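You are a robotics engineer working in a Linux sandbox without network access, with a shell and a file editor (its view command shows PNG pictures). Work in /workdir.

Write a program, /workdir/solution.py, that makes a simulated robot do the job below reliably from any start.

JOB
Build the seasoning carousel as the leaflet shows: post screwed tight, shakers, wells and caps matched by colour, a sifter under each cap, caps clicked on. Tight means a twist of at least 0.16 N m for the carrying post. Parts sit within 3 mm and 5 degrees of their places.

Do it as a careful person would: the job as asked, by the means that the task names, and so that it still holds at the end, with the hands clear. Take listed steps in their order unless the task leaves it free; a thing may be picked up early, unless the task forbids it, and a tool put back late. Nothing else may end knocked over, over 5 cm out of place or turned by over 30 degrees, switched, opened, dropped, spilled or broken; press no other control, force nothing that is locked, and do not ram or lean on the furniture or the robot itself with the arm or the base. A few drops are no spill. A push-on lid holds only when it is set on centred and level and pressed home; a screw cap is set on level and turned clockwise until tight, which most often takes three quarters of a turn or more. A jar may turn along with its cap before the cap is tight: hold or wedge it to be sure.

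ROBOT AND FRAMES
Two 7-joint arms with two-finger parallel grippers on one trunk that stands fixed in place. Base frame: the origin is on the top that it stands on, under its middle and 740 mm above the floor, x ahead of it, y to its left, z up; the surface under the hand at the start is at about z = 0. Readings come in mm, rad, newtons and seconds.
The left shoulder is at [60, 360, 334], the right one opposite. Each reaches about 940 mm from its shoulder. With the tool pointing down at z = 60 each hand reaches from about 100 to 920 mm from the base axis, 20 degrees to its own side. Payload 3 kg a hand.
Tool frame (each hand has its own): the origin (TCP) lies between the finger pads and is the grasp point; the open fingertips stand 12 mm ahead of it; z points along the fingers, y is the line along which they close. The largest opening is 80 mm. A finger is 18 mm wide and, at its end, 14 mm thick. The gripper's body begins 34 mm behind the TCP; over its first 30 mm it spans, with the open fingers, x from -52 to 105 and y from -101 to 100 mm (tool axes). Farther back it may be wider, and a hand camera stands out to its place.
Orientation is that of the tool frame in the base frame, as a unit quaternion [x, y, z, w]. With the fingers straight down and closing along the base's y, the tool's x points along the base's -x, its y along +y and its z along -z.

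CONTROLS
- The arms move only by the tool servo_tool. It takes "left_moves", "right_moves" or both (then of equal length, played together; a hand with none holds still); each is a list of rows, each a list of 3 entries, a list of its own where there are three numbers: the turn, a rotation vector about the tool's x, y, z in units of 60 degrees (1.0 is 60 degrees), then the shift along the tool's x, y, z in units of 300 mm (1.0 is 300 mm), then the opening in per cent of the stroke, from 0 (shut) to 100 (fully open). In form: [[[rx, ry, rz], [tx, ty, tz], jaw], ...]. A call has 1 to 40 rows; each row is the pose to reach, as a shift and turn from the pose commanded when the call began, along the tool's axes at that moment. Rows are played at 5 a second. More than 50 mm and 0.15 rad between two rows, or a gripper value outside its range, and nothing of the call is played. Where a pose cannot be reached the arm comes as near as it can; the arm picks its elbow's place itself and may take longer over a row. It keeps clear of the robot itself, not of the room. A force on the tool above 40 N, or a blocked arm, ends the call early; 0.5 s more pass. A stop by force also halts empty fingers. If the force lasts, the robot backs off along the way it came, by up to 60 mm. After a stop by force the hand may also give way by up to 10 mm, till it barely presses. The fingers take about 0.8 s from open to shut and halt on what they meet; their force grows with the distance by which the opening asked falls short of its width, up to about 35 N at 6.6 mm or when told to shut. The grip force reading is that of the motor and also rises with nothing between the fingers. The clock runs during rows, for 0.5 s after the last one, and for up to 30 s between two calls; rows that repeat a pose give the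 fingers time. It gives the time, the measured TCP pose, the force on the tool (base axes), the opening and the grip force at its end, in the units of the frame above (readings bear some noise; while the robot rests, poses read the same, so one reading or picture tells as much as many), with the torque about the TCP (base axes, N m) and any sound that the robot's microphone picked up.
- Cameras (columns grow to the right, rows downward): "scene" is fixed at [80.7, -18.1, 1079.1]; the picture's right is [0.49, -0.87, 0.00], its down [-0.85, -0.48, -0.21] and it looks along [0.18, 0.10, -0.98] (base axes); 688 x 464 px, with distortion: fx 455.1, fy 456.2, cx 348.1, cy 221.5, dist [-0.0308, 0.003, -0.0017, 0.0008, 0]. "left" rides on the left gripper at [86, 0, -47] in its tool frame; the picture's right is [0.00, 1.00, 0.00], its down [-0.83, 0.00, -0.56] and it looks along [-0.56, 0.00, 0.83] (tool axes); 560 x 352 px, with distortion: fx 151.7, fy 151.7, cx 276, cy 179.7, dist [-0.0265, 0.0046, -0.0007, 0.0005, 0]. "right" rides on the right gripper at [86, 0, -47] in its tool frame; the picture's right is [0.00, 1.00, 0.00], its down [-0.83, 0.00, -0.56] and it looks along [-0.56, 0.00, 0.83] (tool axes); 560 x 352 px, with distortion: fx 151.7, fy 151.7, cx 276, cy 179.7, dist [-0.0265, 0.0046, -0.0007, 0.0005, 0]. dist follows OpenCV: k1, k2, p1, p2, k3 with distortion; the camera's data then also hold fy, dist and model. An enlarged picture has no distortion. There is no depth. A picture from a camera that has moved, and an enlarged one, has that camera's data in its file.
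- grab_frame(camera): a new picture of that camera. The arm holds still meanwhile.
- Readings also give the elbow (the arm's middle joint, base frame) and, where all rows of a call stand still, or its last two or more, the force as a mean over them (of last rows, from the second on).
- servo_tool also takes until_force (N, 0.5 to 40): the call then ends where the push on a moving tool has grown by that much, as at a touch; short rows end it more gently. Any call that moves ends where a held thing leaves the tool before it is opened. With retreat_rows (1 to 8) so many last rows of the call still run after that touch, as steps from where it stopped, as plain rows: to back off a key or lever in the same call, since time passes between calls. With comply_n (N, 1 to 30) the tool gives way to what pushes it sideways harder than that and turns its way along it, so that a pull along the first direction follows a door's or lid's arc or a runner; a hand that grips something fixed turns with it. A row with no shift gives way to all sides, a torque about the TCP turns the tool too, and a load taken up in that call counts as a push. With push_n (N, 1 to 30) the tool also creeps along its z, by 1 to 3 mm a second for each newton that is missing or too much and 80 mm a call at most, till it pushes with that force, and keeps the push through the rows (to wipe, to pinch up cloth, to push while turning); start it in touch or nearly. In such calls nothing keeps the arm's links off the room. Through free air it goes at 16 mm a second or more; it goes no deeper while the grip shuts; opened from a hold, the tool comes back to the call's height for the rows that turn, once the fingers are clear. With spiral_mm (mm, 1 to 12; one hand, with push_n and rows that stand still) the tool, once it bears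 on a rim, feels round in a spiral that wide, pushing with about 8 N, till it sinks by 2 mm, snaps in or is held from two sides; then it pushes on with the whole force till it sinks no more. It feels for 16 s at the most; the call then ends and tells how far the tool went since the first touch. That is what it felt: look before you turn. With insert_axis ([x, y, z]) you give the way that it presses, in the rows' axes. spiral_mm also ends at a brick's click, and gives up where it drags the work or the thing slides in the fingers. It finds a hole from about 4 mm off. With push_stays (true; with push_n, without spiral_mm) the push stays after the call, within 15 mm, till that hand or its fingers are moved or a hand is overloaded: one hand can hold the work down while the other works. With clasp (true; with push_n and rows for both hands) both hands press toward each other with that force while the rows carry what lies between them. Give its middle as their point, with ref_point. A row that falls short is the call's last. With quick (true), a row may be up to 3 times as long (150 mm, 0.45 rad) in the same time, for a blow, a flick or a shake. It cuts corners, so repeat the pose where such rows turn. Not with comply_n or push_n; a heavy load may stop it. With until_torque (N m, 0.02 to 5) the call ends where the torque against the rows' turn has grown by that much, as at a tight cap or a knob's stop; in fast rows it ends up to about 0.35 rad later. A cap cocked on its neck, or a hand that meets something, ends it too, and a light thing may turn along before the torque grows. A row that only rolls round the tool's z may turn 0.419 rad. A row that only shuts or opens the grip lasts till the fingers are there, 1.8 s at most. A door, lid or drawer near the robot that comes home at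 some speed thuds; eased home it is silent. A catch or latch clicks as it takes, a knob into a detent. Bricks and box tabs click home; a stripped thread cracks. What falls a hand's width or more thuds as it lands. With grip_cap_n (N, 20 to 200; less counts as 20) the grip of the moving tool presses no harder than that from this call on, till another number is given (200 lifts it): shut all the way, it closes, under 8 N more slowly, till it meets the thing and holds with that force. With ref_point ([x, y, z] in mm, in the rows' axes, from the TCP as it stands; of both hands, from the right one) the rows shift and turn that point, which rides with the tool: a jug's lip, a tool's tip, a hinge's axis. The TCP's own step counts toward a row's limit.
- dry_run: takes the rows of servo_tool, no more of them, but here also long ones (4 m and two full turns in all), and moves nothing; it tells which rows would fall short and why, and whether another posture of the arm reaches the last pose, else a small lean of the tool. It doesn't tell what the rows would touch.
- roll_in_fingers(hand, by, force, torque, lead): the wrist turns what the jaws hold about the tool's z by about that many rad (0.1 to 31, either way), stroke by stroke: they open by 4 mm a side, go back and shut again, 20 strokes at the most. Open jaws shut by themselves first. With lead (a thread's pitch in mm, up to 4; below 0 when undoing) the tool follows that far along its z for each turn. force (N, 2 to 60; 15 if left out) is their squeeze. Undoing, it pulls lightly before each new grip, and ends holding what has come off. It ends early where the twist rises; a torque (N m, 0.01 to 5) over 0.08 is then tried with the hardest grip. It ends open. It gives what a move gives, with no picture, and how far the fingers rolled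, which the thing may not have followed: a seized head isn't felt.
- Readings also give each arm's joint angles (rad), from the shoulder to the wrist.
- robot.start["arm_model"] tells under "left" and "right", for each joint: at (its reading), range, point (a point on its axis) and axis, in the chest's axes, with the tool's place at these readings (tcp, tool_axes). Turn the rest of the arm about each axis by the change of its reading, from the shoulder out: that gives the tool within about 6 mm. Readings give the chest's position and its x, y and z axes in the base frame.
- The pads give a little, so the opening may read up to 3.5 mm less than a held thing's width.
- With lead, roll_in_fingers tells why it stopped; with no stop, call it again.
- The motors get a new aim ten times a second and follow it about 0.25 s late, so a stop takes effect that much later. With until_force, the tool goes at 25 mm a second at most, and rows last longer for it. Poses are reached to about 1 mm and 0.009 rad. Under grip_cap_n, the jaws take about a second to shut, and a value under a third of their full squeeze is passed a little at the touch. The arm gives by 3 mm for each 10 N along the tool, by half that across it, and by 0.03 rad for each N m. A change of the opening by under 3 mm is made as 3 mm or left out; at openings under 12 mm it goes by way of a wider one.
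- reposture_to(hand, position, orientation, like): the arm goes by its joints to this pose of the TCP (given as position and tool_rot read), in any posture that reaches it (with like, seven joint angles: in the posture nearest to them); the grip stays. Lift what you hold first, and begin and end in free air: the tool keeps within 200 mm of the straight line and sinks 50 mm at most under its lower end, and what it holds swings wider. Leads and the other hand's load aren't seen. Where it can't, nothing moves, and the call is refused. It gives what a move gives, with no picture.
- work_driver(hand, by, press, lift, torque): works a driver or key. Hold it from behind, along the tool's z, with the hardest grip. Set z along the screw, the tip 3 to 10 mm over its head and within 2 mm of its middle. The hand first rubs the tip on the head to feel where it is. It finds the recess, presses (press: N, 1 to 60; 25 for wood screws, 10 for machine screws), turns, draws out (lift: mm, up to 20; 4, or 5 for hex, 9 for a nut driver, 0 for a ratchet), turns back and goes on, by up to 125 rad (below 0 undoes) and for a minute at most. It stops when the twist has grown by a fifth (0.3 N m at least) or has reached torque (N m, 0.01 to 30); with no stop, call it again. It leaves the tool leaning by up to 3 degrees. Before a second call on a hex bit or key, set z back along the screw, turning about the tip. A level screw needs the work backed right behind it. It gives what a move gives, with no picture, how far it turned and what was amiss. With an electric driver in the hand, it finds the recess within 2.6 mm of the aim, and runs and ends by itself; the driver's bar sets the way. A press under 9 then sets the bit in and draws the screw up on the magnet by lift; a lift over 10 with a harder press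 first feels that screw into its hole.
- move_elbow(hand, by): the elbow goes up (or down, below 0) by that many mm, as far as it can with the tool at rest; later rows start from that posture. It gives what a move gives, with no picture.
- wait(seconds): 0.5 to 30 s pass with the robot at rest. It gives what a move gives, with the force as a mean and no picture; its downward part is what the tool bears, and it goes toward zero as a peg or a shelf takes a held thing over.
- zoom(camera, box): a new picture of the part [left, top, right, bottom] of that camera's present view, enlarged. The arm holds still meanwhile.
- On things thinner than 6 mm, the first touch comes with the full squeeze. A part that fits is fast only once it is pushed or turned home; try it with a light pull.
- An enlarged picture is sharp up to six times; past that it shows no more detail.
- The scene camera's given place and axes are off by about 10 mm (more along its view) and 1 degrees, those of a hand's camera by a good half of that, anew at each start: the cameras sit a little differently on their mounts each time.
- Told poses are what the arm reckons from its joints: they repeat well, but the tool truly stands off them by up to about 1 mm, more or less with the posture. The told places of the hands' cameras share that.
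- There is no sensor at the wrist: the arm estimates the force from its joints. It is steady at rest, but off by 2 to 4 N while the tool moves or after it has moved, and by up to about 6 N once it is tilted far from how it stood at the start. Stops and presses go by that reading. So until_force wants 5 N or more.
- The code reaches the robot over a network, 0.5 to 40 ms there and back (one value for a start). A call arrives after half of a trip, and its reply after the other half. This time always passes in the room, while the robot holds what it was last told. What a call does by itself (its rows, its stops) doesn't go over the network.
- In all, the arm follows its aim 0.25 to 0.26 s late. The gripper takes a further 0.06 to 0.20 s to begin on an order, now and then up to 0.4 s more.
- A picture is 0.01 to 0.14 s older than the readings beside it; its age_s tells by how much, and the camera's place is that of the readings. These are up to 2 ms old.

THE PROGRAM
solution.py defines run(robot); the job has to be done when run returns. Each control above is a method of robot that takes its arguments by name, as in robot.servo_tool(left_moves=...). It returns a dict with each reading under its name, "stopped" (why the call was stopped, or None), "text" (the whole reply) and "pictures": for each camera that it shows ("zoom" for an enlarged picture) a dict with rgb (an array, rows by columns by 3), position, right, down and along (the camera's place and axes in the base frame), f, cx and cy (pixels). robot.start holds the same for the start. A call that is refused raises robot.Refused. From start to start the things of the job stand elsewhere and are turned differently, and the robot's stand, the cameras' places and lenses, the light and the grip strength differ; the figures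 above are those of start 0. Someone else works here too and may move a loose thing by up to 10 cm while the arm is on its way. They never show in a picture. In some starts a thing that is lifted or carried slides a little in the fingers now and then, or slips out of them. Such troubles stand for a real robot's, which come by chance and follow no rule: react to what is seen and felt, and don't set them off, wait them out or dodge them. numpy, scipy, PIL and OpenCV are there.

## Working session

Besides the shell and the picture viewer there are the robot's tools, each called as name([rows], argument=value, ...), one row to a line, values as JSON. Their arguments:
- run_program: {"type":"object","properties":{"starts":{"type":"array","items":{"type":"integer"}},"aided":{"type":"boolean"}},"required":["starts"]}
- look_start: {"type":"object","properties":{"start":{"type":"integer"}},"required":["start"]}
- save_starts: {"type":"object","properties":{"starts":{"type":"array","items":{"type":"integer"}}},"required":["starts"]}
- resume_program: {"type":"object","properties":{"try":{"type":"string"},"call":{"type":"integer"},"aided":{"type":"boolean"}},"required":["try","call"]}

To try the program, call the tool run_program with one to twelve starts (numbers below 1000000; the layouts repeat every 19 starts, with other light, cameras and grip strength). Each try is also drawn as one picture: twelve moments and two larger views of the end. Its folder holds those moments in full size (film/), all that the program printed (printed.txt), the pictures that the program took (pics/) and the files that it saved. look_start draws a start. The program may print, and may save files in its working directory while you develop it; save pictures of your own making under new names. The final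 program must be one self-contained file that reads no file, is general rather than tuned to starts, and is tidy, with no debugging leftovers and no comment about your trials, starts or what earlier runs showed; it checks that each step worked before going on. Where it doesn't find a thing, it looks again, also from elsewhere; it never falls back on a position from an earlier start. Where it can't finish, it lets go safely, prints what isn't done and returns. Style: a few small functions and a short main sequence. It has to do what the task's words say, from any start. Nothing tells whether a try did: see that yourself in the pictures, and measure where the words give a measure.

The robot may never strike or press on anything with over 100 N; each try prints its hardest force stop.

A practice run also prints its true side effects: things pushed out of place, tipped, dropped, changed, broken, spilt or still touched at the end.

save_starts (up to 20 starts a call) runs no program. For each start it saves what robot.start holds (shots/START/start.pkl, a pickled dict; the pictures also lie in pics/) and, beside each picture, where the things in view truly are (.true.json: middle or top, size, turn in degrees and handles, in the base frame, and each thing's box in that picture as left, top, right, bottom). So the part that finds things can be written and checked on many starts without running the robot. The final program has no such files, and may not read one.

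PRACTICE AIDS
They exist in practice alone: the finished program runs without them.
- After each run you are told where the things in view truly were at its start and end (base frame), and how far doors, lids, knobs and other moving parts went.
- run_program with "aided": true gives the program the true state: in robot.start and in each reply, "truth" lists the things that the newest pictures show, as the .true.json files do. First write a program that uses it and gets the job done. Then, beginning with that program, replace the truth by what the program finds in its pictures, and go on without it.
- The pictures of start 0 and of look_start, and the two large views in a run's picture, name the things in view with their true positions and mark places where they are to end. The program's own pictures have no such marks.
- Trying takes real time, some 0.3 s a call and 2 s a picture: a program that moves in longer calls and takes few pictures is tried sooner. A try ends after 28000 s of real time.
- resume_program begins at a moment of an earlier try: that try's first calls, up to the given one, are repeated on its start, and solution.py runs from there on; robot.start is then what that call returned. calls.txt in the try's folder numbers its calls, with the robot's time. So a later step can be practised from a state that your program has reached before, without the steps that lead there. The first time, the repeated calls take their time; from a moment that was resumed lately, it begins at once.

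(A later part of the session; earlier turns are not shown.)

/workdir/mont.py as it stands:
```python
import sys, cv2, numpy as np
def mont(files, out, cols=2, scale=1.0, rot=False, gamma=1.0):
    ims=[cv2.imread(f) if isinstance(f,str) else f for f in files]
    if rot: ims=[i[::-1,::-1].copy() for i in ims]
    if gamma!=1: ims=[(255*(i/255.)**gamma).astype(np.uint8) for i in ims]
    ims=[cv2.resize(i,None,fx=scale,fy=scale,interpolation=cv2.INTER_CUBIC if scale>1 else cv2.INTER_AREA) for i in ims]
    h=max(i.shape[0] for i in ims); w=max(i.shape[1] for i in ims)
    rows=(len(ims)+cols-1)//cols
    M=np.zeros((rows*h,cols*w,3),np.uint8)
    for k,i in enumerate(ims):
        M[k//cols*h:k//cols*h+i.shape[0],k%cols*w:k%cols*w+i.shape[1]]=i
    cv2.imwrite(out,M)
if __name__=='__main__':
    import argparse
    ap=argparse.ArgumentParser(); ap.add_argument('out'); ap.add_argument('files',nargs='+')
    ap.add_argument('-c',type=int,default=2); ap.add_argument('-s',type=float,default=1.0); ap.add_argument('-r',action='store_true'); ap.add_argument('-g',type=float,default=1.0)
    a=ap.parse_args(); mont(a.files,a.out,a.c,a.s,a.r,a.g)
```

```bash
cd /workdir && cat src/a_kin.py src/c_rig.py
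```

```text
import itertools
from collections import namedtuple
from contextlib import contextmanager, suppress
from dataclasses import dataclass, field, replace

import cv2
import numpy as np
from scipy import ndimage
from scipy.optimize import least_squares, linear_sum_assignment
from scipy.spatial.transform import Rotation

# Lengths are in mm; angles are in rad unless they are called degrees.

UP = np.array([0.0, 0.0, 1.0])
HANDS = ("left", "right")
OTHER = {"left": "right", "right": "left"}


class Trouble(Exception):
    """A step that did not work."""


class Lost(Trouble):
    """A part is not where it was thought to be."""


def turn(axis, angle):
    """Rotation matrices about the x, y or z axis (0, 1, 2)."""
    angle = np.asarray(angle, float)
    i, j = (axis + 1) % 3, (axis + 2) % 3
    m = np.zeros(angle.shape + (3, 3))
    m[..., axis, axis] = 1
    m[..., i, i] = m[..., j, j] = np.cos(angle)
    m[..., j, i] = np.sin(angle)
    m[..., i, j] = -np.sin(angle)
    return m


def tool_axes(yaw, lean):
    """Fingers down, camera toward yaw; a positive lean raises the camera (degrees)."""
    down = np.diag([1.0, -1.0, -1.0])
    return turn(2, np.radians(yaw)) @ turn(1, -np.radians(lean)) @ down


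def wrap(angle):
    return (angle + np.pi) % (2 * np.pi) - np.pi


def norm(v):
    return np.linalg.norm(v, axis=-1)


def heading(angle):
    """Level unit vectors at angles from the base's x."""
    return np.stack([np.cos(angle), np.sin(angle), np.zeros_like(angle)], -1)


def grid(*ranges):
    """All combinations of the values, one to a row."""
    return np.stack(np.meshgrid(*ranges, indexing="ij"), -1).reshape(-1, len(ranges)).astype(float)


def around(point, reach, step):
    """A level grid of points round a point."""
    offsets = np.arange(-reach, reach + step / 2, step)
    return point + grid(offsets, offsets, [0])


def in_chunks(function, rows, size):
    """Applies a function to a few rows at a time; its results are joined along their last axis."""
    return np.concatenate([function(rows[k:k + size]) for k in range(0, len(rows), size)], -1)


# ---------------------------------------------------------------- kinematics

QUARTER = np.pi / 2
LINKS = [(0, 334, 0), (0, 0, -QUARTER), (0, 316, QUARTER), (82.5, 0, QUARTER),
         (-82.5, 384, -QUARTER), (0, 0, QUARTER), (88, 0, QUARTER)]
TOOL_LENGTH, TOOL_TWIST = 207.0, 0.75 * np.pi
JOINT_SIGN = np.array([1, 1, 1, -1, 1, -1, 1])
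JOINT_ZERO = np.array([0, 0, 0, 0, 0, np.pi, np.pi / 4])
JOINT_LOW = np.array([-2.862, -1.727, -2.862, 0.105, -2.862, -0.575, -3.647])
JOINT_HIGH = np.array([2.862, 1.727, 2.862, 3.036, 2.862, 3.124, 2.076])
ARM_FOOT = np.array([60.0, -360.0, 0.0])
MIRROR = {"right": np.array([1.0, 1.0, 1.0]), "left": np.array([1.0, -1.0, 1.0])}


def link_frames(hand, q):
    """Origins and axes of the foot, the seven links and the tool, for postures q (n by 7)."""
    angles = q * JOINT_SIGN + JOINT_ZERO
    p = np.tile(ARM_FOOT, (len(q), 1))
    r = np.tile(np.eye(3), (len(q), 1, 1))
    origins, axes = [p], [r]
    for k, (across, along, twist) in enumerate(LINKS):
        r = r @ turn(0, twist)
        p = p + r @ np.array([across, 0, along])
        r = r @ turn(2, angles[:, k])
        origins.append(p)
        axes.append(r)
    origins.append(p + TOOL_LENGTH * r[:, :, 2])
    axes.append(r @ turn(2, TOOL_TWIST) * MIRROR[hand])
    return np.stack(origins, 1) * MIRROR[hand], np.stack(axes, 1) * MIRROR[hand][:, None]


def tool_pose(hand, q):
    origins, axes = link_frames(hand, np.atleast_2d(q))
    shape = np.shape(q)[:-1]
    return origins[:, -1].reshape(shape + (3,)), axes[:, -1].reshape(shape + (3, 3))


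def joint_room(q):
    return np.minimum(q - JOINT_LOW, JOINT_HIGH - q).min(-1)


def postures(hand, points, axes, samples=48):
    """Postures that reach the tool poses, and for each the index of its pose."""
    m = MIRROR[hand]
    index = np.repeat(np.arange(len(points)), samples)
    last = np.tile(np.linspace(JOINT_LOW[6], JOINT_HIGH[6], samples + 2)[1:-1], len(points))
    r7 = (m[:, None] * axes * m)[index] @ turn(2, -TOOL_TWIST)
    r6 = r7 @ turn(2, -last - JOINT_ZERO[6]) @ turn(0, -QUARTER)
    wrist = (points * m)[index] - TOOL_LENGTH * r7[:, :, 2] - LINKS[6][0] * r6[:, :, 0]
    back = ARM_FOOT + LINKS[0][1] * UP - wrist
    upper, fore = complex(-LINKS[3][0], -LINKS[2][1]), complex(*LINKS[4][:2])
    back6 = np.einsum("nij,ni->nj", r6, back)
    found = []
    with np.errstate(invalid="ignore"):
        span = (abs(upper) ** 2 + abs(fore) ** 2 - norm(back) ** 2) / (2 * abs(upper * fore))
        a4 = np.arccos(span) + np.angle(upper) - np.angle(fore)
        back4 = upper * np.exp(-1j * a4) - fore
        rise = np.arcsin(back4.imag / norm(back6[:, :2]))
        for a6 in np.array([rise, np.pi - rise]) - np.arctan2(back6[:, 1], back6[:, 0]):
            r5 = r6 @ turn(2, -a6) @ turn(0, -QUARTER)
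            back5 = np.einsum("nij,ni->nj", r5, back) / back4.real[:, None]
            a5 = np.arctan2(-back5[:, 1], back5[:, 0])
            r3 = r5 @ turn(2, -a5) @ turn(0, QUARTER) @ turn(2, -a4) @ turn(0, -QUARTER)
            for s in (1, -1):
                found.append(np.stack([
                    np.arctan2(s * r3[:, 1, 2], s * r3[:, 0, 2]), s * np.arccos(r3[:, 2, 2]),
                    np.arctan2(s * r3[:, 2, 1], -s * r3[:, 2, 0]), -wrap(a4), a5,
                    wrap(np.pi - a6 - 1) + 1, last], 1))
        q = np.concatenate(found)
        valid = joint_room(q) > 0
    return q[valid], np.tile(index, 4)[valid]


def follow(hand, q, points, axes, steps=4):
    """Postures passed when the tool goes straight to a pose with the least joint motion."""
    p0, r0 = tool_pose(hand, q)
    swing = Rotation.from_matrix(axes @ r0.swapaxes(-1, -2)).as_rotvec()
    passed = []
    for share in np.arange(1, steps + 1) / steps:
        p, r = p0 + share * (points - p0), Rotation.from_rotvec(share * swing).as_matrix() @ r0
        for _ in range(2):
            origins, frames = link_frames(hand, q)
            spin = frames[:, 1:8, :, 2] * JOINT_SIGN[:, None] * MIRROR[hand][1]
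            jacobian = np.concatenate([np.cross(spin, origins[:, 8:] - origins[:, 1:8]) / 300, spin], 2)
            twist = Rotation.from_matrix(r @ frames[:, 8].swapaxes(1, 2)).as_rotvec()
            error = np.concatenate([(p - origins[:, 8]) / 300, twist], 1)
            gram = jacobian.swapaxes(1, 2) @ jacobian + 1e-3 * np.eye(6)
            q = q + (jacobian @ np.linalg.solve(gram, error[..., None]))[..., 0]
        passed.append(q)
    return np.stack(passed, 1)


# ---------------------------------------------------------------- the robot

FULL_GAP = 80.0
PARKED = np.array([0.1, -1.0, 0.0, 2.2, 0.0, 1.9, 0.0])
NO_LOAD = np.zeros((0, 4))
Lens = namedtuple("Lens", "at axes focal centre size")


class Rig:
    """The robot with its last readings, its loads and its picture of the room."""

    def __init__(self, robot):
        self.robot, self.read, self.room = robot, dict(robot.start), Room()
        self.jaw = {hand: FULL_GAP for hand in HANDS}
        self.hold = {hand: None for hand in HANDS}
        self.mount = {hand: np.zeros(6) for hand in HANDS}
        self.lens = {hand: self.lens_of(hand, robot.start["pictures"][hand]) for hand in HANDS}
        self.snaps = 0
        self.shunned = {hand: [] for hand in HANDS}
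        self.random = np.random.default_rng(0)

    def call(self, control, **arguments):
        try:
            reply = getattr(self.robot, control)(**arguments)
        except self.robot.Refused as refusal:
            raise Trouble(f"{control} was refused: {refusal}") from None
        self.read.update(reply)
        self.snaps += any(line.startswith("heard") and "snap" in line for line in reply["text"].splitlines())
        return reply

    def lens_of(self, hand, picture):
        axes = np.array([picture[name] for name in ("right", "down", "along")]) @ self.axes(hand)
        return Lens((picture["position"] - self.point(hand)) @ self.axes(hand), axes, picture["f"],
                    np.array([picture["cx"], picture["cy"]]), picture["rgb"].shape[1::-1])

    def joints(self, hand):
        return np.array(self.read[hand + "_joint angles"])

    def width(self, hand):
        return self.read[hand + "_width"]

    def point(self, hand):
        return np.array(self.read[hand + "_position"])

    def axes(self, hand):
        return Rotation.from_quat(self.read[hand + "_tool_rot"]).as_matrix()

    def yaw(self, hand):
        across = self.axes(hand)[:, 1]
        return np.degrees(np.arctan2(across[0], -across[1]))

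    def load(self, hand):
        return self.hold[hand].balls() if self.hold[hand] else NO_LOAD

    def rows(self, hand, point, axes=None, step=25.0, rest=0):
        """Rows for a straight move of the tool."""
        now = self.axes(hand)
        shift = now.T @ (point - self.point(hand))
        swing = np.zeros(3) if axes is None else Rotation.from_matrix(now.T @ axes).as_rotvec()
        count = int(np.clip(np.ceil(max(norm(shift) / step, norm(swing) / 0.1)), 1, 40 - rest))
        shares = [*np.arange(1, count + 1) / count, *[1.0] * rest]
        opening = 100 * self.jaw[hand] / FULL_GAP
        return [[(s * swing * 3 / np.pi).tolist(), (s * shift / 300).tolist(), opening] for s in shares]

    def glide(self, hand, point, axes=None, step=25.0, rest=0, **options):
        return self.call("servo_tool", **{hand + "_moves": self.rows(hand, point, axes, step, rest)}, **options)

    def set_jaw(self, hand, gap, **options):
        self.jaw[hand] = gap
        return self.glide(hand, self.point(hand), rest=2, **options)

    def gaps(self, hand, q, gap=None, load=None, skip=(), keep=22.0, other=None):
        """For postures q: the room left round the arm, and the gap to the parts and the table.

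        keep is how far the arm is to stay from itself; other is the other arm's posture.
        """
        def measure(some):
            centres, radii, link = place_balls(hand, some, extra)
            moving, body = link >= 3, np.arange(len(link)) < len(BALLS)
            arm = np.minimum.reduce([
                np.minimum(self_gap(centres, radii, link), column_gap(*tool_pose(hand, some))) - keep,
                400 * (joint_room(some) - 0.03),
                ball_gap(centres[:, moving], radii[moving], others[0], other_radii) - 20,
                self.room.fixed_gap(centres[:, moving], radii[moving])])
            table = (centres[:, moving & body, 2] - radii[moving & body]).min(1) - self.room.clutter
            return arm, np.minimum(table, self.room.part_gap(centres[:, link >= 5], radii[link >= 5], skip))

        gap = self.width(hand) if gap is None else gap
        extra = np.concatenate([finger_balls(gap), self.load(hand) if load is None else load])
        other = self.joints(OTHER[hand]) if other is None else other
        others, other_radii, _ = place_balls(OTHER[hand], other[None], finger_balls(FULL_GAP))
        return in_chunks(measure, q, 100)


# ---------------------------------------------------------------- travel

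MOST_TILT = 20.0


def joint_distance(a, b):
    return norm((a - b) * [1, 1, 0.8, 0.8, 0.5, 0.5, 0.3])


def joint_line(a, b, step):
    return np.linspace(a, b, int(np.abs(b - a).max() / step) + 2)


def way_test(rig, hand, ends, tilt, load, other):
    """A test of postures on the way; it asks no more room than the two ends have."""
    def lowest(q):
        centres, radii, link = place_balls(hand, q, np.concatenate([finger_balls(FULL_GAP), load]))
        return (centres[:, link == 9, 2] - radii[link == 9]).min(1)

    arm, parts = rig.gaps(hand, ends, load=load, other=other)
    need = min(arm.min() - 3, 2), min(parts.min() - 3, 18), min(lowest(ends).min() - 3, max(80, 30 + rig.room.clutter))
    upright, last = tool_pose(hand, ends)[1][:, 2]
    tilt = min(tilt + np.degrees(np.arccos(min(upright @ last, 1))), 180)

    def passes(q):
        arm, parts = rig.gaps(hand, q, load=load, other=other)
        level = tool_pose(hand, q)[1][:, 2] @ upright >= np.cos(np.radians(tilt))
        return (arm > need[0]) & (parts > need[1]) & (lowest(q) > need[2]) & level
    return passes


def via_postures(rig, hand, ends, count=160):
    """Postures above and between the two ends, with the tool leaning as at either."""
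    points, axes = tool_pose(hand, ends)
    share = rig.random.uniform(-0.2, 1.2, (count, 1)).clip(0, 1)
    points = points[0] + share * (points[1] - points[0]) + rig.random.normal([40, 0, 90], [70, 70, 70], (count, 3))
    axes = turn(2, rig.random.normal(0, 1.2, count)) @ axes[(share[:, 0] > 0.5).astype(int)]
    q = postures(hand, points, axes, 24)[0]
    mixed = ends[0] + rig.random.uniform(0, 1, (count, 7)) * (ends[1] - ends[0])
    return np.concatenate([q, rig.random.normal(mixed, 0.25)])


def plan_way(rig, hand, start, goal, load, other=None):
    """Corner postures of a clear way by the joints, or None. A load is kept upright."""
    ends = np.array([start, goal])
    passes = way_test(rig, hand, ends, MOST_TILT if len(load) else 180.0, load, other)

    def clear(a, b):
        line = joint_line(a, b, 0.04)
        return passes(line[3::6]).all() and passes(line).all() if len(line) > 4 else passes(line).all()

    if clear(start, goal):
        return [start, goal]
    vias = via_postures(rig, hand, ends)
    vias = vias[np.argsort(joint_distance(start, vias) + joint_distance(vias, goal))]
    vias = np.concatenate([vias[:300], rig.random.permutation(vias[300:])[:300]])
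    trees = [[start]], [[goal]]
    for via in vias[passes(vias)][:120]:
        joined = []
        for tree in trees:
            nearest = sorted(tree, key=lambda way: joint_distance(way[-1], via) + 0.5 * len(way))
            way = next((way for way in nearest[:2] if clear(way[-1], via)), None)
            if way:
                tree.append(way + [via])
                joined.append(way)
        if len(joined) == 2:
            return joined[0] + [via] + joined[1][::-1]
    return None


def drive(rig, hand, way):
    """Plays a planned way in short joint moves; tells whether the robot took them all."""
    for a, b in zip(way, way[1:]):
        for q in joint_line(a, b, 0.9)[1:]:
            point, axes = tool_pose(hand, q)
            try:
                reply = rig.call("reposture_to", hand=hand, position=point.tolist(), like=q.tolist(),
                                 orientation=Rotation.from_matrix(axes).as_quat().tolist())
            except Trouble:
                return False
            if reply["stopped"]:
                raise Trouble(f"the {hand} arm stopped on its way: {reply['stopped']}")
    return True


def travel(rig, hand, goals):
    """Goes to the first of the postures that a clear way leads to."""
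    for goal in goals:
        way = plan_way(rig, hand, rig.joints(hand), goal, rig.load(hand))
        if way and drive(rig, hand, way):
            return goal
    raise Trouble(f"no clear way for the {hand} arm")


def park(rig, hand):
    if np.abs(rig.joints(hand) - PARKED).max() > 0.25:
        travel(rig, hand, [PARKED] * 4)


def go_to_any(rig, hand, points, axes, spare=2.0):
    """Takes the empty hand to whichever of the poses is roomy and near."""
    park(rig, OTHER[hand])
    q = postures(hand, points, axes)[0]
    q = q[np.argsort(joint_distance(rig.joints(hand), q))[:1500]]
    if len(q):
        arm, parts = rig.gaps(hand, q)
        cost = joint_distance(rig.joints(hand), q) - 0.04 * np.minimum(arm, 30) + 3 * (arm < spare)
        q = q[[k for k in np.argsort(cost) if arm[k] > 2 and parts[k] > 20]]
    travel(rig, hand, q[:40:8])
```

```bash
cd /workdir && cat exphead.py exp.py lg.sh simall.sh; ls runs | tail -30; ./lg.sh 041_start62 170 | head -80
```

```text
import pickle, time, traceback, os
np.set_printoptions(precision=2, suppress=True, linewidth=200)
LOG = open('log.txt', 'w'); STATE = dict(calls=0, n=0, t=0.0); os.makedirs('ov', exist_ok=True)
def note(*a):
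    print('%4d %5.0f' % (STATE['calls'], STATE['t']), *a, file=LOG, flush=True)
def extra(r):
    return ' | '.join(l for l in r['text'].split('\n') if l and not l.startswith(('left_', 'right_', 'time_s', 'chest', 'head pan')) and 'joints allow a turn' not in l)
def overlay(view, things, tag):
    im = (255 * (view.picture['rgb'][..., ::-1] / 255.) ** 0.6).astype(np.uint8)
    for t in things:
        p, n, s = outline_pixels(view, *t)
        for u in p[s][::2]:
            if np.abs(u).max() < 3000: cv2.circle(im, (int(u[0] * 16), int(u[1] * 16)), 8, (255, 0, 255), -1, cv2.LINE_AA, 4)
    STATE['n'] += 1; name = '%03d_%s' % (STATE['n'], tag.replace(' ', '_'))
    cv2.putText(im, name, (4, 14), 0, .5, (0, 255, 255)); cv2.imwrite('ov/%s.jpg' % name, im)
    pickle.dump((dict(view.picture), view.eye, view.axes, [(tuple(t[0]),) + tuple(t[1:]) for t in things]), open('ov/%s.pkl' % name, 'wb'))
    return STATE['n']
_call = Rig.call
def call(self, control, **a):
    STATE['calls'] += 1
    try: r = _call(self, control, **a)
    except Trouble as e:
        note('REFUSED', e); raise
    STATE['t'] = r.get('time_s', STATE['t'])
    if control == 'zoom': STATE['truth'] = r.get('truth')
    opts = {k: v for k, v in a.items() if not k.endswith('_moves') and k != 'hand'}
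    h = a.get('hand') or ('left' if 'left_moves' in a else 'right')
    if control in ('roll_in_fingers',) or (r['stopped'] and opts.get('until_force') != TOUCH) or (control == 'servo_tool' and (extra(r) and not r['stopped'] or 'sound' in r['text'] or 'push_n' in opts or 'until_torque' in opts)) or (control == 'reposture_to' and 'sound' in r['text']):
        note('   ', control, h, opts if control != 'reposture_to' else '', self.point(h), 'F', np.array(r[h + '_ft_force']), 'T', np.array(r[h + '_ft_torque']), 'w', self.width(h), extra(r)[:400])
    return r
Rig.call = call
def spy(name, after):
    f = globals()[name]
    def g(*a, **k):
        t = time.time()
        try: r = f(*a, **k)
        except Trouble as e:
            note('!!', name, e); raise
        after(r, time.time() - t, *a, **k); return r
    globals()[name] = g
_fit = fit_outlines
def fit_outlines(*a, **k):
    r = _fit(*a, **k); STATE['q'] = r[1]; return r
_locate = locate
def locate(view, part, *a, **k):
    was = part.base.copy()
    try: r = _locate(view, part, *a, **k)
    except Trouble as e:
        note('!! locate', part, was, 'q %.2f' % STATE['q'], '#%d' % overlay(view, [(part.kind.close_outline, was, UP)], 'LOST ' + str(part))); raise
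    note(' loc', part, r.round(1), 'd', (r - was).round(1), 'q %.2f' % STATE['q'], '#%d' % overlay(view, [(part.kind.close_outline, r, UP)], str(part))); return r
_fit_hold = fit_hold
def fit_hold(view, h0, point, axes):
    h, q = _fit_hold(view, h0, point, axes)
    n = overlay(view, [(h.part.kind.close_outline, point + axes @ h.base, axes @ h.axis())], 'hold ' + str(h.part))
    up = h0.axis(); fr = tool_axes(0, h0.lean); d = fr @ (h.base - h0.base); tr = ''
    mid = point + axes @ (h0.base + up * h0.part.kind.height / 2)
    T = STATE.get('truth'); T = T.get('things', T) if isinstance(T, dict) else T
    if T:
        t = min(T, key=lambda t: norm(np.array(t.get('centre', [9e9] * 3)) - mid) + 100 * (h0.part.kind.name not in t['name'].split()[-1]))
        tr = 'TRUE (%s) tilt %s' % (' '.join('%.1f' % x for x in fr @ ((np.array(t['centre']) - mid) @ axes)), t.get('tilt'))
    pickle.dump((flat(h0.part), h0.base, h0.lean, point, axes, tr), open('ov/%03d.hold' % n, 'wb'))
    note(' hold', h.part, np.r_[d, h.lean - h0.lean].round(1), 'at', (point + axes @ h.base).round(1), 'q %.2f' % q, '#%d' % n, tr)
    return h, q
_mark = mark_edges
def mark_edges(view, h, point, axes):
    n = overlay(view, [(h.part.kind.close_outline, point + axes @ h.base, axes @ h.axis())], 'ref ' + str(h.part))
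    pickle.dump((flat(h.part), h.base, h.lean, point, axes, ''), open('ov/%03d.hold' % n, 'wb'))
    r = _mark(view, h, point, axes); note('ref', h.part, len(r.marks[0]), '#%d' % n); return r
spy('plan_move', lambda r, t, rig, part, goal: note('PLAN', part, part.base.round(), '->', goal.round(), r and '%s %d cost %.1f' % (r.hand, r.hold.lean, r.cost), '%.1fs' % t))
spy('lower', lambda r, t, rig, hand, base, *a: note(' lower', (held_base(rig, hand) - base).round(1), 'w', rig.width(hand)))
spy('fit_part', lambda *a: None)
spy('get_ready', lambda *a: None)
spy('free_hand', lambda *a: None)
spy('calibrate', lambda r, t, rig, hand, foot: note('CAL', hand, rig.mount[hand][:3], np.degrees(rig.mount[hand][3:]), foot.base))
spy('survey', lambda r, t, rig, *a: note('SURVEY', rig.room.right, rig.room.left, np.array(rig.room.leaflet), [(str(p), *p.base[:2].round().astype(int).tolist()) for p in rig.room.parts if not p.mounted], '%.0fs' % t))
def stray_note(r, t, rig, kind, near):
    pose, views = r
    ns = [overlay(v, [(TUMBLED[kind], pose[:3] - kind.height / 2 * pose[3:], pose[3:])], 'stray ' + kind.name) for v in views[:2]]
    note('STRAY', kind.name, pose[:3].round(1), 'tilt %.0f' % np.degrees(np.arccos(pose[5])), 'score %.2f' % STATE['score'], '#%d' % ns[0], true_near(kind, pose[:3]), '%.0fs' % t)
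def true_near(kind, mid):
    T = STATE.get('truth'); T = T.get('things', T) if isinstance(T, dict) else T
    T = [t for t in T or [] if kind.name in t['name'].split()[-1] and 'centre' in t]
    if not T: return ''
    t = min(T, key=lambda t: norm(np.array(t['centre']) - mid)); return 'TRUE %s tilt %s' % (t['centre'], t.get('tilt'))
_best_poses = best_poses
def best_poses(rig, views, kind, poses, slacks):
    r = _best_poses(rig, views, kind, poses, slacks); STATE['score'] = r[1][0]; STATE['poses'] = r; STATE['bp'] = STATE.get('bp', 0) + 1
    pickle.dump(dict(kind=kind.name, views=[(dict(v.picture), v.eye, v.axes) for v in views], parts=[flat(p) for p in rig.room.parts], room=(rig.room.right, rig.room.left, rig.room.leaflet),
                     best=r, truth=STATE.get('truth')), open('ov/bp%02d_%d.fit' % (STATE['bp'], STATE['calls']), 'wb'))
    if slacks[-1] < 1 and r[1][0] < SURE_SCORE[kind]: note(' poor', kind.name, r[0][0], '%.2f' % r[1][0], true_near(kind, r[0][0][:3]))
    return r
spy('measure_stray', stray_note)
spy('search_table', lambda r, t, rig, kind, views: note('SEARCH', kind.name, ' '.join('%s %.2f' % (m.round(), STATE['poses'][1][norm(STATE['poses'][0][:, :3] - m).argmin()]) for m in r), '%.0fs' % t))
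spy('plan_turn', lambda r, t, rig, part, pose: note('TURN', part, r[0].hand, 'w%d' % r[1].part.kind.width, 'lean %.0f tilt %.0f -> lean %.0f tilt %.0f' % (r[0].hold.lean, r[0].hold.tilt, r[1].lean, r[1].tilt), r[2].round(), 'cost %.1f %.0fs' % (r[0].cost, t)))
spy('see_to', lambda r, t, rig, kind, near: note('STANDS', rig.room.parts[-1], rig.room.parts[-1].base.round(1), rig.room.parts[-1].mounted))
_follow_turntable = follow_turntable
def follow_turntable(views, room):
    was = room.find(WELL, mounted=True)[0].base; _follow_turntable(views, room); note('SPIN', (room.find(WELL, mounted=True)[0].base - was).round(1))
spy('turn_over', lambda *a: None)
spy('blockers', lambda r, t, rig, part, takes: r and note('BLOCK', part, [str(p) for p in r], '%.0fs' % t))
KINDS = {k.name: k for k in (FOOT, WELL) + LOOSE_KINDS}
def flat(p): return (p.kind.name, p.base, p.colour, p.mounted)
def unflat(t): return Part(KINDS[t[0]], *t[1:])
_take_stock = take_stock
def take_stock(rig, *a):
    keep_state(rig, 'stock%d' % STATE['calls']); _take_stock(rig, *a)
def keep_state(rig, name):
    pickle.dump(dict(parts=[flat(p) for p in rig.room.parts], room=(rig.room.right, rig.room.left, rig.room.leaflet), flags=(rig.room.clutter, rig.room.surveyed, rig.room.shaken), mount=rig.mount, calls=STATE['calls'],
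                     lens={h: tuple(l) for h, l in rig.lens.items()}, jaw=rig.jaw, hold={h: o and (flat(o.part), o.base, o.lean, o.tilt, o.marks) for h, o in rig.hold.items()},
                     read={k: v for k, v in rig.read.items() if k not in ('pictures', 'arm_model')}), open(name + '.pkl', 'wb'))
def restore(robot, s):
    rig = Rig.__new__(Rig); rig.robot = robot; rig.read = dict(s['read']); rig.room = Room(); rig.random = np.random.default_rng(1); rig.snaps = 0; rig.shunned = {h: [] for h in HANDS}
    rig.room.right, rig.room.left, rig.room.leaflet = s['room']; rig.room.clutter, rig.room.surveyed, rig.room.shaken = s.get('flags', (0.0, len(s['parts']) > 1, False)); rig.room.parts = [unflat(t) for t in s['parts']]
    rig.mount, rig.jaw, rig.lens = s['mount'], s['jaw'], {h: Lens(*l) for h, l in s['lens'].items()}
    rig.hold = {h: o and Hold(unflat(o[0]), *o[1:]) for h, o in s['hold'].items()}; STATE['calls'] = s['calls']
    return rig

def run(robot):
    rig = restore(robot, RESUME) if RESUME else Rig(robot)
    try:
        if not RESUME: persist(3, get_ready, rig)
        for k, (kind, colour) in enumerate(STEPS):
            if rig.room.find(kind, colour, mounted=True): continue
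            keep_state(rig, 'state%02d' % k); note('STEP', k, kind.name, colour)
            persist(10, fit_part, rig, kind, colour)
        keep_state(rig, 'state%02d' % (k + 1))
        note('DONE'); print('done')
    except Exception:
        note(traceback.format_exc()[-500:]); print('failed'); keep_state(rig, 'failed')
    stand_clear(rig)
#!/usr/bin/env python
"""lg.sh run [width] [all]: the log without the routine lines"""
import sys,glob,re
import numpy as np
w=int(sys.argv[2]) if len(sys.argv)>2 else 200; everything='all' in sys.argv
for d in sorted(glob.glob('/workdir/runs/%s*'%sys.argv[1])):
    print('==',d.split('/')[-1]); step=None
    for l in open(d+'/log.txt'):
        l=re.sub(r' +',' ',l.rstrip().replace('np.float64','')).replace('[ ','[').replace(' ]',']').replace("the force on the tool changed by as much as was asked; the commanded pose now lies on the row's line, as far along as the tool got",'TOUCH')
        l=re.sub(r"'insert_axis': \[[^\]]*\]",'',l)
        m=re.match(r' ?(\d+) (\d+) (.*)',l)
        if not m:
            if 'Error' in l or 'Trouble:' in l or 'Lost:' in l or everything and not re.match(r' *[~^]',l): print(l[:w])
            continue
        n,t,l=m.groups(); v=[np.array(x.split(),float) for x in re.findall(r'\[([-\d. e+]+)\]',l)]; q=re.search(r' q ([\d.]+)',l); q=q and float(q.group(1))
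        if not everything:
            if l.startswith('STEP'): step=n+' '+l; continue
            if l.startswith(('CAL','ref')) or l.startswith('PLAN') and 'None' in l: continue
            if l.startswith('!!') and l.split()[1] in ('see_to','turn_over','measure_stray') or l.endswith(('thud','is not held')) or l.startswith('SPIN') and abs(v[0]).max()<2.5 or l.startswith('SURVEY') and '-' in sys.argv[2:]: continue
            if l.startswith('SURVEY'): l='SURVEY %d'%l.count("('")
            if l.startswith('loc') and q>0.3 and abs(v[1]).max()<6 and abs(v[1][2])<1.2: continue
            if l.startswith('hold') and q and q>0.35 and abs(v[0][:3]).max()<2 and abs(v[0][3])<3: continue
            if l.startswith('lower') and abs(v[0][:2]).max()<1.5 and abs(v[0][2])<1.5: continue
            if l.startswith('PLAN') and 'None' not in l and float(re.search(r'cost ([\d.]+)',l).group(1))<9: continue
            if l.startswith('servo_tool') and l.endswith('heard: snap') and ' {} ' in l: l='snap '+re.search(r'F \[[^]]*\]',l).group(0)
            l=re.sub(r'T \[[^]]*\] ','',l)
            if l.startswith('servo_tool') and re.search(r'w [\d.]+ stops so far: \d+, the hardest at \d+ N$',l): continue
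            if l.startswith('snap') or l.startswith('roll') and ('torque asked' in l or 'stopped' not in l) or l.startswith('lower') and step and 'post' in step and v[0][2]<7 and abs(v[0][:2]).max()<1.5: continue
            if l.startswith('roll'): l='roll '+l[l.index('fingers rolled'):] if 'fingers rolled' in l else l
            if step: print(step); step=None
        print(n,l[:w])
#!/bin/sh
python sim.py $1 0 2 4 6 8 10 12 14 16 18 > tmp/sa.txt 2>&1 &
python sim.py $1 1 3 5 7 9 11 13 15 17 > tmp/sb.txt 2>&1
wait; sort -n tmp/sa.txt tmp/sb.txt | sed 's/array//g; s/  */ /g; s/\[ /[/g' | cut -c1-${2:-330}
029_start130
029_start131
029_start132
030_start125
030_start126
030_start130
030_start2
031_start132
032_start132
033_start128
034_start132
035_start115
035_start120
036_start117
037_start117
038_start125
038_start126
038_start130
038_start2
039_start1002
039_start1003
039_start1004
039_start1005
039_start1006
039_start1007
040_start1007
041_start62
041_start66
041_start67
041_start72
== 041_start62
85 STEP 0 bearing
101 SURVEY 18
183 STEP 2 post
197 FALL post way [442. 23. 135.]
218 SURVEY 16
240 STRAY post [442.3 23.4 54.4] tilt 0 score 0.69 #22 TRUE [442.0, 24.0, 54.0] tilt 0 33s
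240 STANDS post [442.3 23.5 0.] False
260 lower [-0.9 0.9 4.7] w 31.9
267 STEP 3 shaker blue
294 FALL blue shaker stop [415. 491. 114.]
348 SURVEY 14
348 SEARCH shaker [488. 426. 24.] 0.44 17s
369 STRAY shaker [488.5 425.1 22.9] tilt 90 score 0.59 #34 TRUE [489.0, 426.0, 23.0] tilt 90 39s
369 TURN blue shaker left w46 lean 15 tilt -90 -> lean 15 tilt -90 [440. 36. 23.] cost 1.3 1s
408 STRAY shaker [474.4 41.4 22.] tilt 90 score 0.56 #36 TRUE [474.0, 42.0, 23.0] tilt 90 25s
408 TURN blue shaker left w46 lean 30 tilt -90 -> lean -50 tilt -10 [380. -4. 5.] cost 3.4 1s
453 STRAY shaker [380.2 -6.7 34.2] tilt 0 score 0.67 #38 TRUE [380.0, -6.0, 34.0] tilt 0 31s
453 STANDS blue shaker [380. -6.8 0.] False
517 STEP 5 shaker red
535 FALL red shaker there [382. 201. 146.]
588 SURVEY 12
588 SEARCH shaker [383. 201. 81.] 0.59 17s
609 STRAY shaker [382.5 201.7 78.6] tilt 2 score 0.66 #59 TRUE [382.0, 201.0, 79.0] tilt 0 49s
609 TURN red shaker right w46 lean 0 tilt -2 -> lean -2 tilt -0 [400. 16. 0.] cost 1.0 6s
652 STRAY shaker [399.5 15.6 34.4] tilt 1 score 0.76 #61 TRUE [399.0, 16.0, 34.0] tilt 0 31s
652 STANDS red shaker [399.9 15.9 0.] False
713 STEP 7 shaker green
732 FALL green shaker way [404. 378. 133.]
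756 SURVEY 11
777 STRAY shaker [405.4 382.3 33.8] tilt 1 score 0.65 #80 TRUE [405.0, 383.0, 34.0] tilt 0 30s
777 STANDS green shaker [405.6 382. -0.] False
899 STEP 11 sifter black
900 PLAN sifter [126. 447. 0.] -> [340. -4. 0.] left 57 cost 41.4 0.9s
930 SURVEY 7
944 poor sifter [122.94 438.56 18. -0.6 -0.44 0.67] 0.18 TRUE [116.0, 434.0, 8.0] tilt 0
944 SEARCH sifter [638. -55. 19.] 0.48 [322. 256. 107.] 0.37 [274. 616. 20.] 0.35 5s
958 poor sifter [612.72 -43.23 20.54 -0.13 0.79 0.6] -0.22 TRUE [321.0, 127.0, 101.0] tilt 0
958 poor sifter [617.57 -42.58 20.53 -0.09 0.8 0.6] -0.22 TRUE [367.0, 189.0, 101.0] tilt 0
980 poor sifter [320.72 255.15 106.2 -0.23 -0.18 -0.96] 0.29 TRUE [367.0, 189.0, 101.0] tilt 0
996 poor sifter [272.96 634.5 19.12 -0.62 -0.08 -0.78] 0.10 TRUE [264.0, 636.0, 8.0] tilt 0
996 poor sifter [269.84 630.32 19.95 -0.38 0.11 -0.92] 0.10 TRUE [264.0, 636.0, 8.0] tilt 0
1017 poor sifter [319.84 254.23 98.32 0.2 -0.11 0.97] 0.29 TRUE [367.0, 189.0, 101.0] tilt 0
1047 STEP 12 sifter green
1048 !! fit_part no sifter was found
1062 SURVEY 6
1078 poor sifter [121.92 442.26 22.76 -0.33 -0.48 0.81] 0.15 TRUE [116.0, 434.0, 8.0] tilt 0
1078 poor sifter [119.48 442.93 15.91 -0.24 -0.59 0.77] 0.15 TRUE [116.0, 434.0, 8.0] tilt 0
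1078 SEARCH sifter [228. 258. 28.] 0.37 [248. 226. 106.] 0.36 [637. -67. 22.] 0.36 5s
1103 poor sifter [237.88 250.4 61.15 0.32 -0.95 0.02] 0.07 TRUE [322.0, 254.0, 101.0] tilt 0
1103 poor sifter [240.64 249.7 59.55 -0.32 0.95 -0.06] 0.07 TRUE [322.0, 254.0, 101.0] tilt 0
1120 poor sifter [244.76 231.5 102.33 -0.12 -0.33 0.94] 0.10 TRUE [322.0, 254.0, 101.0] tilt 0
1141 poor sifter [636.38 -43.38 23.12 -0.05 0.78 0.63] -0.18 TRUE [366.0, 189.0, 101.0] tilt 0
1141 poor sifter [639.59 -44.91 22.86 -0.09 0.76 0.64] -0.19 TRUE [366.0, 189.0, 101.0] tilt 0
1160 poor sifter [244.34 231.28 99.91 -0.02 -0.18 0.98] 0.07 TRUE [245.0, 151.0, 101.0] tilt 0
1160 !! fit_part no sifter was found
1176 SURVEY 6
1190 poor sifter [123.8 439.09 16.08 -0.52 -0.4 0.76] 0.17 TRUE [116.0, 434.0, 8.0] tilt 0
1190 SEARCH sifter [637. -57. 21.] 0.48 [618. -374. 22.] 0.47 [618. 444. 21.] 0.42 5s
1204 poor sifter [654.52 -41.88 22.92 -0.01 0.81 0.59] -0.20 TRUE [366.0, 189.0, 101.0] tilt 0
1204 poor sifter [655.58 -40.74 21.79 -0.05 0.8 0.59] -0.20 TRUE [366.0, 189.0, 101.0] tilt 0
1221 poor sifter [615.48 -413.16 24.16 -0. -0.87 0.5] -0.14 TRUE [321.0, 127.0, 101.0] tilt 0
1221 poor sifter [623.85 -428.1 23.26 -0.01 0.99 -0.13] -0.12 TRUE [321.0, 127.0, 101.0] tilt 0
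1238 poor sifter [593.33 426.15 23.8 0.02 -0.79 0.61] 0.06 TRUE [322.0, 254.0, 101.0] tilt 0
1238 poor sifter [610.94 426.6 23.63 0.04 -0.79 0.61] 0.04 TRUE [322.0, 254.0, 101.0] tilt 0
1259 poor sifter [246.49 228.83 98.38 -0.18 0.05 0.98] 0.12 TRUE [245.0, 151.0, 101.0] tilt 0
1259 !! fit_part no sifter was found
1274 SURVEY 6
1287 poor sifter [124.49 441.1 21.66 -0.54 -0.35 0.77] 0.15 TRUE [116.0, 435.0, 8.0] tilt 0
1287 poor sifter [123.78 439.54 16.14 -0.5 -0.42 0.76] 0.18 TRUE [116.0, 435.0, 8.0] tilt 0
1287 SEARCH sifter [402. 206. 20.] 0.36 [229. 264. 21.] 0.30 [401. 175. 25.] 0.29 6s
1307 poor sifter [391.48 208.64 22.26 -0.92 -0.13 0.38] 0.18 TRUE [366.0, 189.0, 101.0] tilt 0
1335 poor sifter [238.97 249.86 57.37 -0.22 0.96 -0.14] 0.05 TRUE [322.0, 254.0, 101.0] tilt 0
1335 poor sifter [238.31 250.04 65.94 0.17 -0.99 0.01] 0.05 TRUE [322.0, 254.0, 101.0] tilt 0
1357 poor sifter [393.91 182.16 19.59 -0.94 0.08 0.32] 0.25 TRUE [366.0, 189.0, 101.0] tilt 0
1380 poor sifter [254.22 208.29 58.95 -0.61 0.74 0.29] 0.08 TRUE [245.0, 151.0, 101.0] tilt 0
1380 poor sifter [249.88 209.28 48.37 0.56 -0.69 -0.45] 0.10 TRUE [245.0, 151.0, 101.0] tilt 0
1380 !! fit_part no sifter was found
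1395 SURVEY 6
1409 poor sifter [119.91 443.94 15.58 -0.29 -0.54 0.79] 0.13 TRUE [116.0, 435.0, 8.0] tilt 0
```

```bash
cd /workdir && ./lg.sh 041_start62 260 all | awk '$1>=895 && $1<=932'; ls runs/041_start62 runs/041_start62/ov | head -40; sed -n 898,915p runs/041_start62/calls.txt | cut -c1-260
```

```text
899 loc sifter [366.2 189. 93.1] d [-2.4 0.1 0.1] q 0.99 #109
899 STEP 11 sifter black
900 PLAN sifter [126. 447. 0.] -> [320. 253. 93.] None 0.3s
900 PLAN sifter [126. 447. 0.] -> [340. -4. 0.] left 57 cost 41.4 0.9s
905 loc sifter [127.8 448.1 0.] d [1.8 1.1 0.] q 0.93 #110
908 loc sifter [127.8 448.2 0.2] d [0. 0.1 0.2] q 0.97 #111
913 !! fit_part the sifter is not held
930 SURVEY -424.0 800.0 [563.24 190.06 0.04 460.] [('yellow cap', 165, 159), ('green cap', 186, -114), ('blue cap', 110, -141), ('red cap', 217, 56), ('black cap', 244, -214), ('sifter', 261, 635), ('sifter', 114, 434)] 23s
930 SPIN [0. 0. 0.]
runs/041_start62:
calls.txt
failed.pkl
film
film.png
log.txt
ov
pics
printed.txt
solution.py
state00.pkl
state01.pkl
state02.pkl
state03.pkl
state04.pkl
state05.pkl
state06.pkl
state07.pkl
state08.pkl
state09.pkl
state10.pkl
state11.pkl
state12.pkl
stock1048.pkl
stock1160.pkl
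stock1259.pkl
stock1380.pkl
stock1479.pkl
stock1574.pkl
stock1691.pkl
stock1792.pkl
stock1889.pkl
stock201.pkl
stock299.pkl
stock540.pkl
stock737.pkl
stock85.pkl
stock914.pkl

runs/041_start62/ov:
898 1584.0 s wait
899 1584.0 s zoom
900 1585.6 s servo_tool
901 1591.5 s reposture_to
902 1593.3 s reposture_to
903 1594.8 s reposture_to
904 1595.8 s wait
905 1595.9 s zoom
906 1599.5 s servo_tool
907 1600.5 s wait
908 1600.5 s zoom
909 1602.2 s servo_tool
910 1603.9 s servo_tool
911 1606.0 s servo_tool
912 1607.2 s servo_tool
913 1608.7 s servo_tool
914 1610.2 s servo_tool
915 1612.2 s reposture_to
```

```bash
cd /workdir && cat sim.py; cat tmp/sa.txt tmp/sb.txt | sort -n | cut -c1-400
```

```text
"""Kinematics-only rehearsal of the whole plan: sim.py seed layouts..."""
import sys, os
os.environ['OMP_NUM_THREADS']=os.environ['OPENBLAS_NUM_THREADS']='1'
import pickle, glob, time
for f in sorted(glob.glob('/workdir/src/[a-y]_*.py')): exec(compile(open(f).read(), f, 'exec'))
np.set_printoptions(precision=2, suppress=True, linewidth=200)
KINDS={k.name:k for k in (FOOT,WELL)+LOOSE_KINDS}
class Fake:
    class Refused(Exception): pass
    def __init__(s,n):
        s.start=pickle.load(open(f'/workdir/shots/{n}/start.pkl','rb')); s.q={h:PARKED.copy() for h in HANDS}; s.w={h:80. for h in HANDS}; s.calls=0; s.grab=40
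    def reply(s):
        r=dict(stopped=None,text='torque asked'); s.calls+=1
        for h in HANDS:
            p,a=tool_pose(h,s.q[h]); r.update({h+'_position':p,h+'_tool_rot':Rotation.from_matrix(a).as_quat(),h+'_joint angles':s.q[h],h+'_width':s.w[h],h+'_ft_force':np.zeros(3)})
        return r
    def reposture_to(s,hand,like,**k): s.q[hand]=np.array(like); return s.reply()
    def wait(s,**k): return s.reply()
    def servo_tool(s,left_moves=None,right_moves=None,**k):
        h='left' if left_moves else 'right'; r,t,j=(left_moves or right_moves)[-1]; p,a=tool_pose(h,s.q[h])
        s.q[h]=follow(h,s.q[h][None],(p+a@t*300)[None],(a@Rotation.from_rotvec(np.array(r)*np.pi/3).as_matrix())[None],8)[0,-1]
        s.w[h]=j*.8 if j else s.grab; return s.reply()
LOGS=[]; S={}
def look_at(rig,hand,part):
    if not part.mounted and part.base[2]<1 and not rig.hold[hand] and S['armed'] and S['rng'].random()<S['p']:
        for _ in range(200):
            b=part.base+S['rng'].uniform(40,100)*heading(np.array(S['rng'].uniform(0,7)))
            c,r=b[None,None]+10*UP,np.array([part.kind.radius])
            if rig.room.part_gap(c,r,(part,))[0]>25 and rig.room.fixed_gap(c,r)[0]>25 and b[0]>90 and min(norm(b-p)-x for p,x in ROBOT_FEET)>r+25 and rig.room.right+60<b[1]<rig.room.left-60:
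                LOGS.append('MOVED %s %s'%(part,b[:2].round())); part.base=b; raise Lost('moved')
    S['armed']=False
    return part.base
def look_at_hold(rig,hand): pass
def hold_picture(rig,hand): return rig.hold[hand],
def mark_edges(h): return h
def take_stock(rig,colour): rig.room.surveyed=True
def find_wells(rig):
    t=rig.room.find(TURNTABLE,mounted=True)[0]; a=S['rng'].uniform(0,7)
    rig.room.parts+=[Part(WELL,t.base+WELL_CIRCLE*heading(np.array(a+k*2*np.pi/5)),c,True) for k,c in enumerate(COLOURS)]
def slide_on(rig,hand,seat): lower(rig,hand,seat,0.0); return True
FITTINGS={}
_pick=pick
def pick(rig,move):
    rig.robot.grab=move.hold.part.kind.width; S['armed']=True; S['moves'].append(move); _pick(rig,move)
_put=put_down
def put_down(rig,hand,spot,p):
    part=rig.hold[hand].part; LOGS.append('aside %s %s>%s'%(part,part.base[:2].round().astype(int),spot[:2].round().astype(int))); _put(rig,hand,spot,p)
_fit=fit_part
def fit_part(rig,*a):
    try: _fit(rig,*a)
    except Trouble as e:
        if str(e)!='moved': LOGS.append('!! %s'%e)
        raise
def setup(n,seed):
    L=pickle.load(open('/workdir/tmp/layouts.pkl','rb'))[n]; robot=Fake(n); rig=Rig(robot); rig.call('wait'); room=rig.room
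    room.right,room.left,room.leaflet=L['room']; room.parts=[Part(KINDS[t[0]],*t[1:]) for t in L['parts']]; room.clutter=0.; room.surveyed=True
    rig.random=np.random.default_rng(seed); S.update(rng=np.random.default_rng(seed*100+n),p=0.12*(seed>0),moves=[],armed=False); LOGS.clear(); return rig
if __name__=='__main__':
    seed=int(sys.argv[1])
    for n in map(int,sys.argv[2:]):
        rig=setup(n,seed); t=time.time(); ok='ok'
        try:
            for kind,colour in STEPS: persist(7,fit_part,rig,kind,colour)
        except Trouble as e:
            ok='FAIL %s %s %s'%(kind.name,colour,[p.base[:2].round() for p in rig.room.find(kind,colour)]); pickle.dump([(p.kind.name,p.base,p.colour,p.mounted) for p in rig.room.parts],open('/workdir/tmp/fail%d.pkl'%n,'wb'))
        c=sorted((m.cost,m.hold.part.kind.name[:3]) for m in S['moves'])[-3:]
        print(n,ok,'%d calls %.0fs'%(rig.robot.calls,time.time()-t),' '.join('%s%.1f'%x[::-1] for x in c),'|','; '.join(dict.fromkeys(LOGS)),flush=True)
0 ok 399 calls 129s cap3.1 sif3.6 sif7.1 | aside sifter [188 260]>[220  28]; aside sifter [113 244]>[ 320 -192]; MOVED turntable [342. -48.]; MOVED sifter [233. -21.]; MOVED sifter [276.  19.]; aside sifter [164 458]>[340 -12]; MOVED sifter [298. 607.]
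1 ok 374 calls 99s sif4.0 cap6.8 cap8.4 | aside yellow cap [ 181 -323]>[440 152]; aside sifter [299 -87]>[480 252]; MOVED sifter [225.  80.]; MOVED black cap [ 183. -664.]; aside green cap [ 114 -462]>[340  -8]
2 ok 342 calls 76s cap3.4 cap3.8 cap4.4 | aside red shaker [ 411 -161]>[300 140]; aside yellow cap [ 135 -230]>[420 260]; MOVED green shaker [381. -10.]; MOVED green cap [ 156. -450.]
3 ok 341 calls 94s sha3.2 sif3.4 sif3.8 | aside sifter [211 341]>[ 320 -184]; aside sifter [166 266]>[ 420 -224]; MOVED sifter [184. 578.]; MOVED red cap [180.  83.]
4 ok 377 calls 112s cap3.2 sif3.2 sif10.8 | aside red shaker [353 311]>[ 320 -196]; aside sifter [156 217]>[ 240 -136]; MOVED green shaker [370. 476.]; aside sifter [107 475]>[340 -16]; MOVED yellow cap [232.  51.]
5 ok 328 calls 122s cap3.3 sha3.6 sif11.5 | aside yellow cap [164 159]>[ 360 -224]; MOVED sifter [130. 165.]; !! no clear way for the right arm; aside sifter [127 449]>[320  -4]
6 ok 350 calls 87s sif2.8 cap7.1 sif11.0 | MOVED red shaker [271. 176.]; aside sifter [110  54]>[420 332]; MOVED post [ 476. -338.]; MOVED post [ 521. -337.]; aside sifter [170 321]>[ 400 -128]; aside blue cap [ 109 -243]>[ 380 -148]
7 ok 361 calls 107s sif3.0 sif3.7 sif7.8 | aside yellow cap [165 203]>[ 320 -200]; aside sifter [163 283]>[ 400 -280]; MOVED sifter [207. 404.]; MOVED sifter [265. 601.]; MOVED black cap [ 156. -204.]
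8 ok 330 calls 111s sif3.4 sif3.4 sif6.8 | aside sifter [144 261]>[ 320 -200]; MOVED turntable [335. -34.]; !! no clear way for the right arm; MOVED blue cap [  90. -128.]
9 ok 354 calls 108s sha2.7 cap2.9 sif3.7 | aside yellow cap [ 217 -331]>[ 280 -592]; aside sifter [ 168 -181]>[180 -92]
10 ok 411 calls 123s sif10.7 sif10.9 sif11.0 | aside red shaker [302 322]>[240 -20]; aside sifter [160 296]>[ 340 -180]; MOVED blue shaker [375. 516.]; MOVED black shaker [329. 509.]; aside sifter [181 379]>[340   0]; aside sifter [141 451]>[340   0]; aside sifter [122 535]>[340   0]; MOVED black cap [ 135. -190.]
11 ok 389 calls 107s bea2.6 sha3.7 sif11.3 | aside red shaker [309 305]>[280 -72]; aside red cap [306 307]>[ 320 -172]; aside sifter [186 263]>[300   8]; MOVED post [ 488. -186.]; MOVED red shaker [323. -85.]; aside sifter [154 566]>[380 668]; MOVED sifter [146. 548.]; MOVED sifter [414. 705.]
12 ok 386 calls 145s cap3.4 sif3.4 sif3.7 | MOVED bearing [ 391. -274.]; MOVED bearing [ 349. -288.]; aside sifter [220 309]>[ 340 -204]; aside sifter [145 248]>[ 360 -304]; MOVED post [ 530. -150.]; MOVED sifter [294. 498.]; MOVED sifter [194. 520.]; MOVED sifter [ 392. -223.]
13 ok 380 calls 116s sif6.0 sif6.5 cap6.7 | MOVED bearing [ 326. -596.]; aside red shaker [297 -98]>[260 -16]; aside red cap [ 199 -340]>[ 260 -596]; aside yellow cap [ 144 -261]>[ 520 -556]; MOVED post [ 356. -649.]; aside sifter [ 96 -49]>[280 -16]; aside sifter [108  36]>[280   4]; MOVED blue cap [ 107. -560.]
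14 ok 353 calls 90s sha2.6 sif2.7 sif11.0 | aside sifter [151 283]>[ 500 -268]; aside sifter [179 153]>[ 480 -388]; MOVED black shaker [456. 484.]; MOVED sifter [211. 590.]
15 ok 360 calls 87s sif3.5 cap7.6 sif10.8 | MOVED blue shaker [396. 111.]; aside sifter [173 317]>[340  92]; aside black cap [ 149 -568]>[ 420 -588]; aside blue cap [ 108 -478]>[320  92]
16 ok 356 calls 104s bea2.6 sif2.6 sif3.7 | aside yellow cap [182 154]>[ 280 -132]; aside sifter [229 303]>[260 -12]; aside sifter [141 225]>[ 500 -192]; MOVED sifter [219. 483.]; MOVED green cap [151. -40.]
17 ok 351 calls 99s bea2.7 cap4.0 cap8.4 | aside yellow cap [ 188 -234]>[ 320 -520]; aside sifter [183 -51]>[320 100]; MOVED sifter [188.  13.]; MOVED sifter [289. 285.]; aside blue cap [ 143 -443]>[360  80]
18 ok 400 calls 106s sif2.5 sif2.7 sif11.6 | aside red shaker [330 309]>[ 320 -212]; aside yellow cap [182 164]>[ 520 -232]; aside sifter [161 245]>[ 400 -292]; MOVED post [ 472. -145.]; aside sifter [205 376]>[320 -12]; aside sifter [140 447]>[320 -12]; MOVED black cap [ 231. -194.]
```

```bash
cd /workdir && ls runs/041_start62/ov | head -3; ls runs/041_start62/pics | sed -n 1,3p; ls runs/041_start62/pics | wc -l; cat ovm.sh; grep -n "^ *9[01][0-9] " runs/041_start62/log.txt | cut -c1-300; ls runs/041_start62/pics | grep -E "^(90|91)"; du -sh runs; df -h /workdir | tail -1
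```

```text
001_bearing.jpg
001_bearing.pkl
002_bearing.jpg
000_left.json
000_left.png
000_right.json
816
#!/bin/sh
# ovm.sh run first last [cols] [scale]
python - "$@" <<'P'
import sys,glob,os
from mont import mont
r=glob.glob('runs/%s*'%sys.argv[1])[0]; a=sys.argv[2]
if ',' in a: ks=[int(x) for x in a.split(',') if x]; rest=sys.argv[3:]
else: ks=range(int(a),int(sys.argv[3])+1); rest=sys.argv[4:]
fs=[f for f in sorted(glob.glob(r+'/ov/*.jpg')) if int(os.path.basename(f)[:3]) in ks]
mont(fs,'tmp/m.png',int(rest[0]) if rest else 3,float(rest[1]) if len(rest)>1 else 1.0)
P
180: 900  1586 PLAN sifter [126. 447.   0.] -> [320. 253.  93.] None 0.3s
181: 900  1586 PLAN sifter [126. 447.   0.] -> [340.  -4.   0.] left 57 cost 41.4 0.9s
182: 905  1596  loc sifter [127.8 448.1   0. ] d [1.8 1.1 0. ] q 0.93 #110
183: 908  1600  loc sifter [127.8 448.2   0.2] d [0.  0.1 0.2] q 0.97 #111
184: 913  1609 !! fit_part the sifter is not held
900_zoom.json
900_zoom.png
904_zoom.json
904_zoom.png
907_zoom.json
907_zoom.png
911_zoom.json
911_zoom.png
917_zoom.json
917_zoom.png
919_zoom.json
919_zoom.png
6.9G	runs
/dev/vda        252G  8.6G   73G  11% /
```

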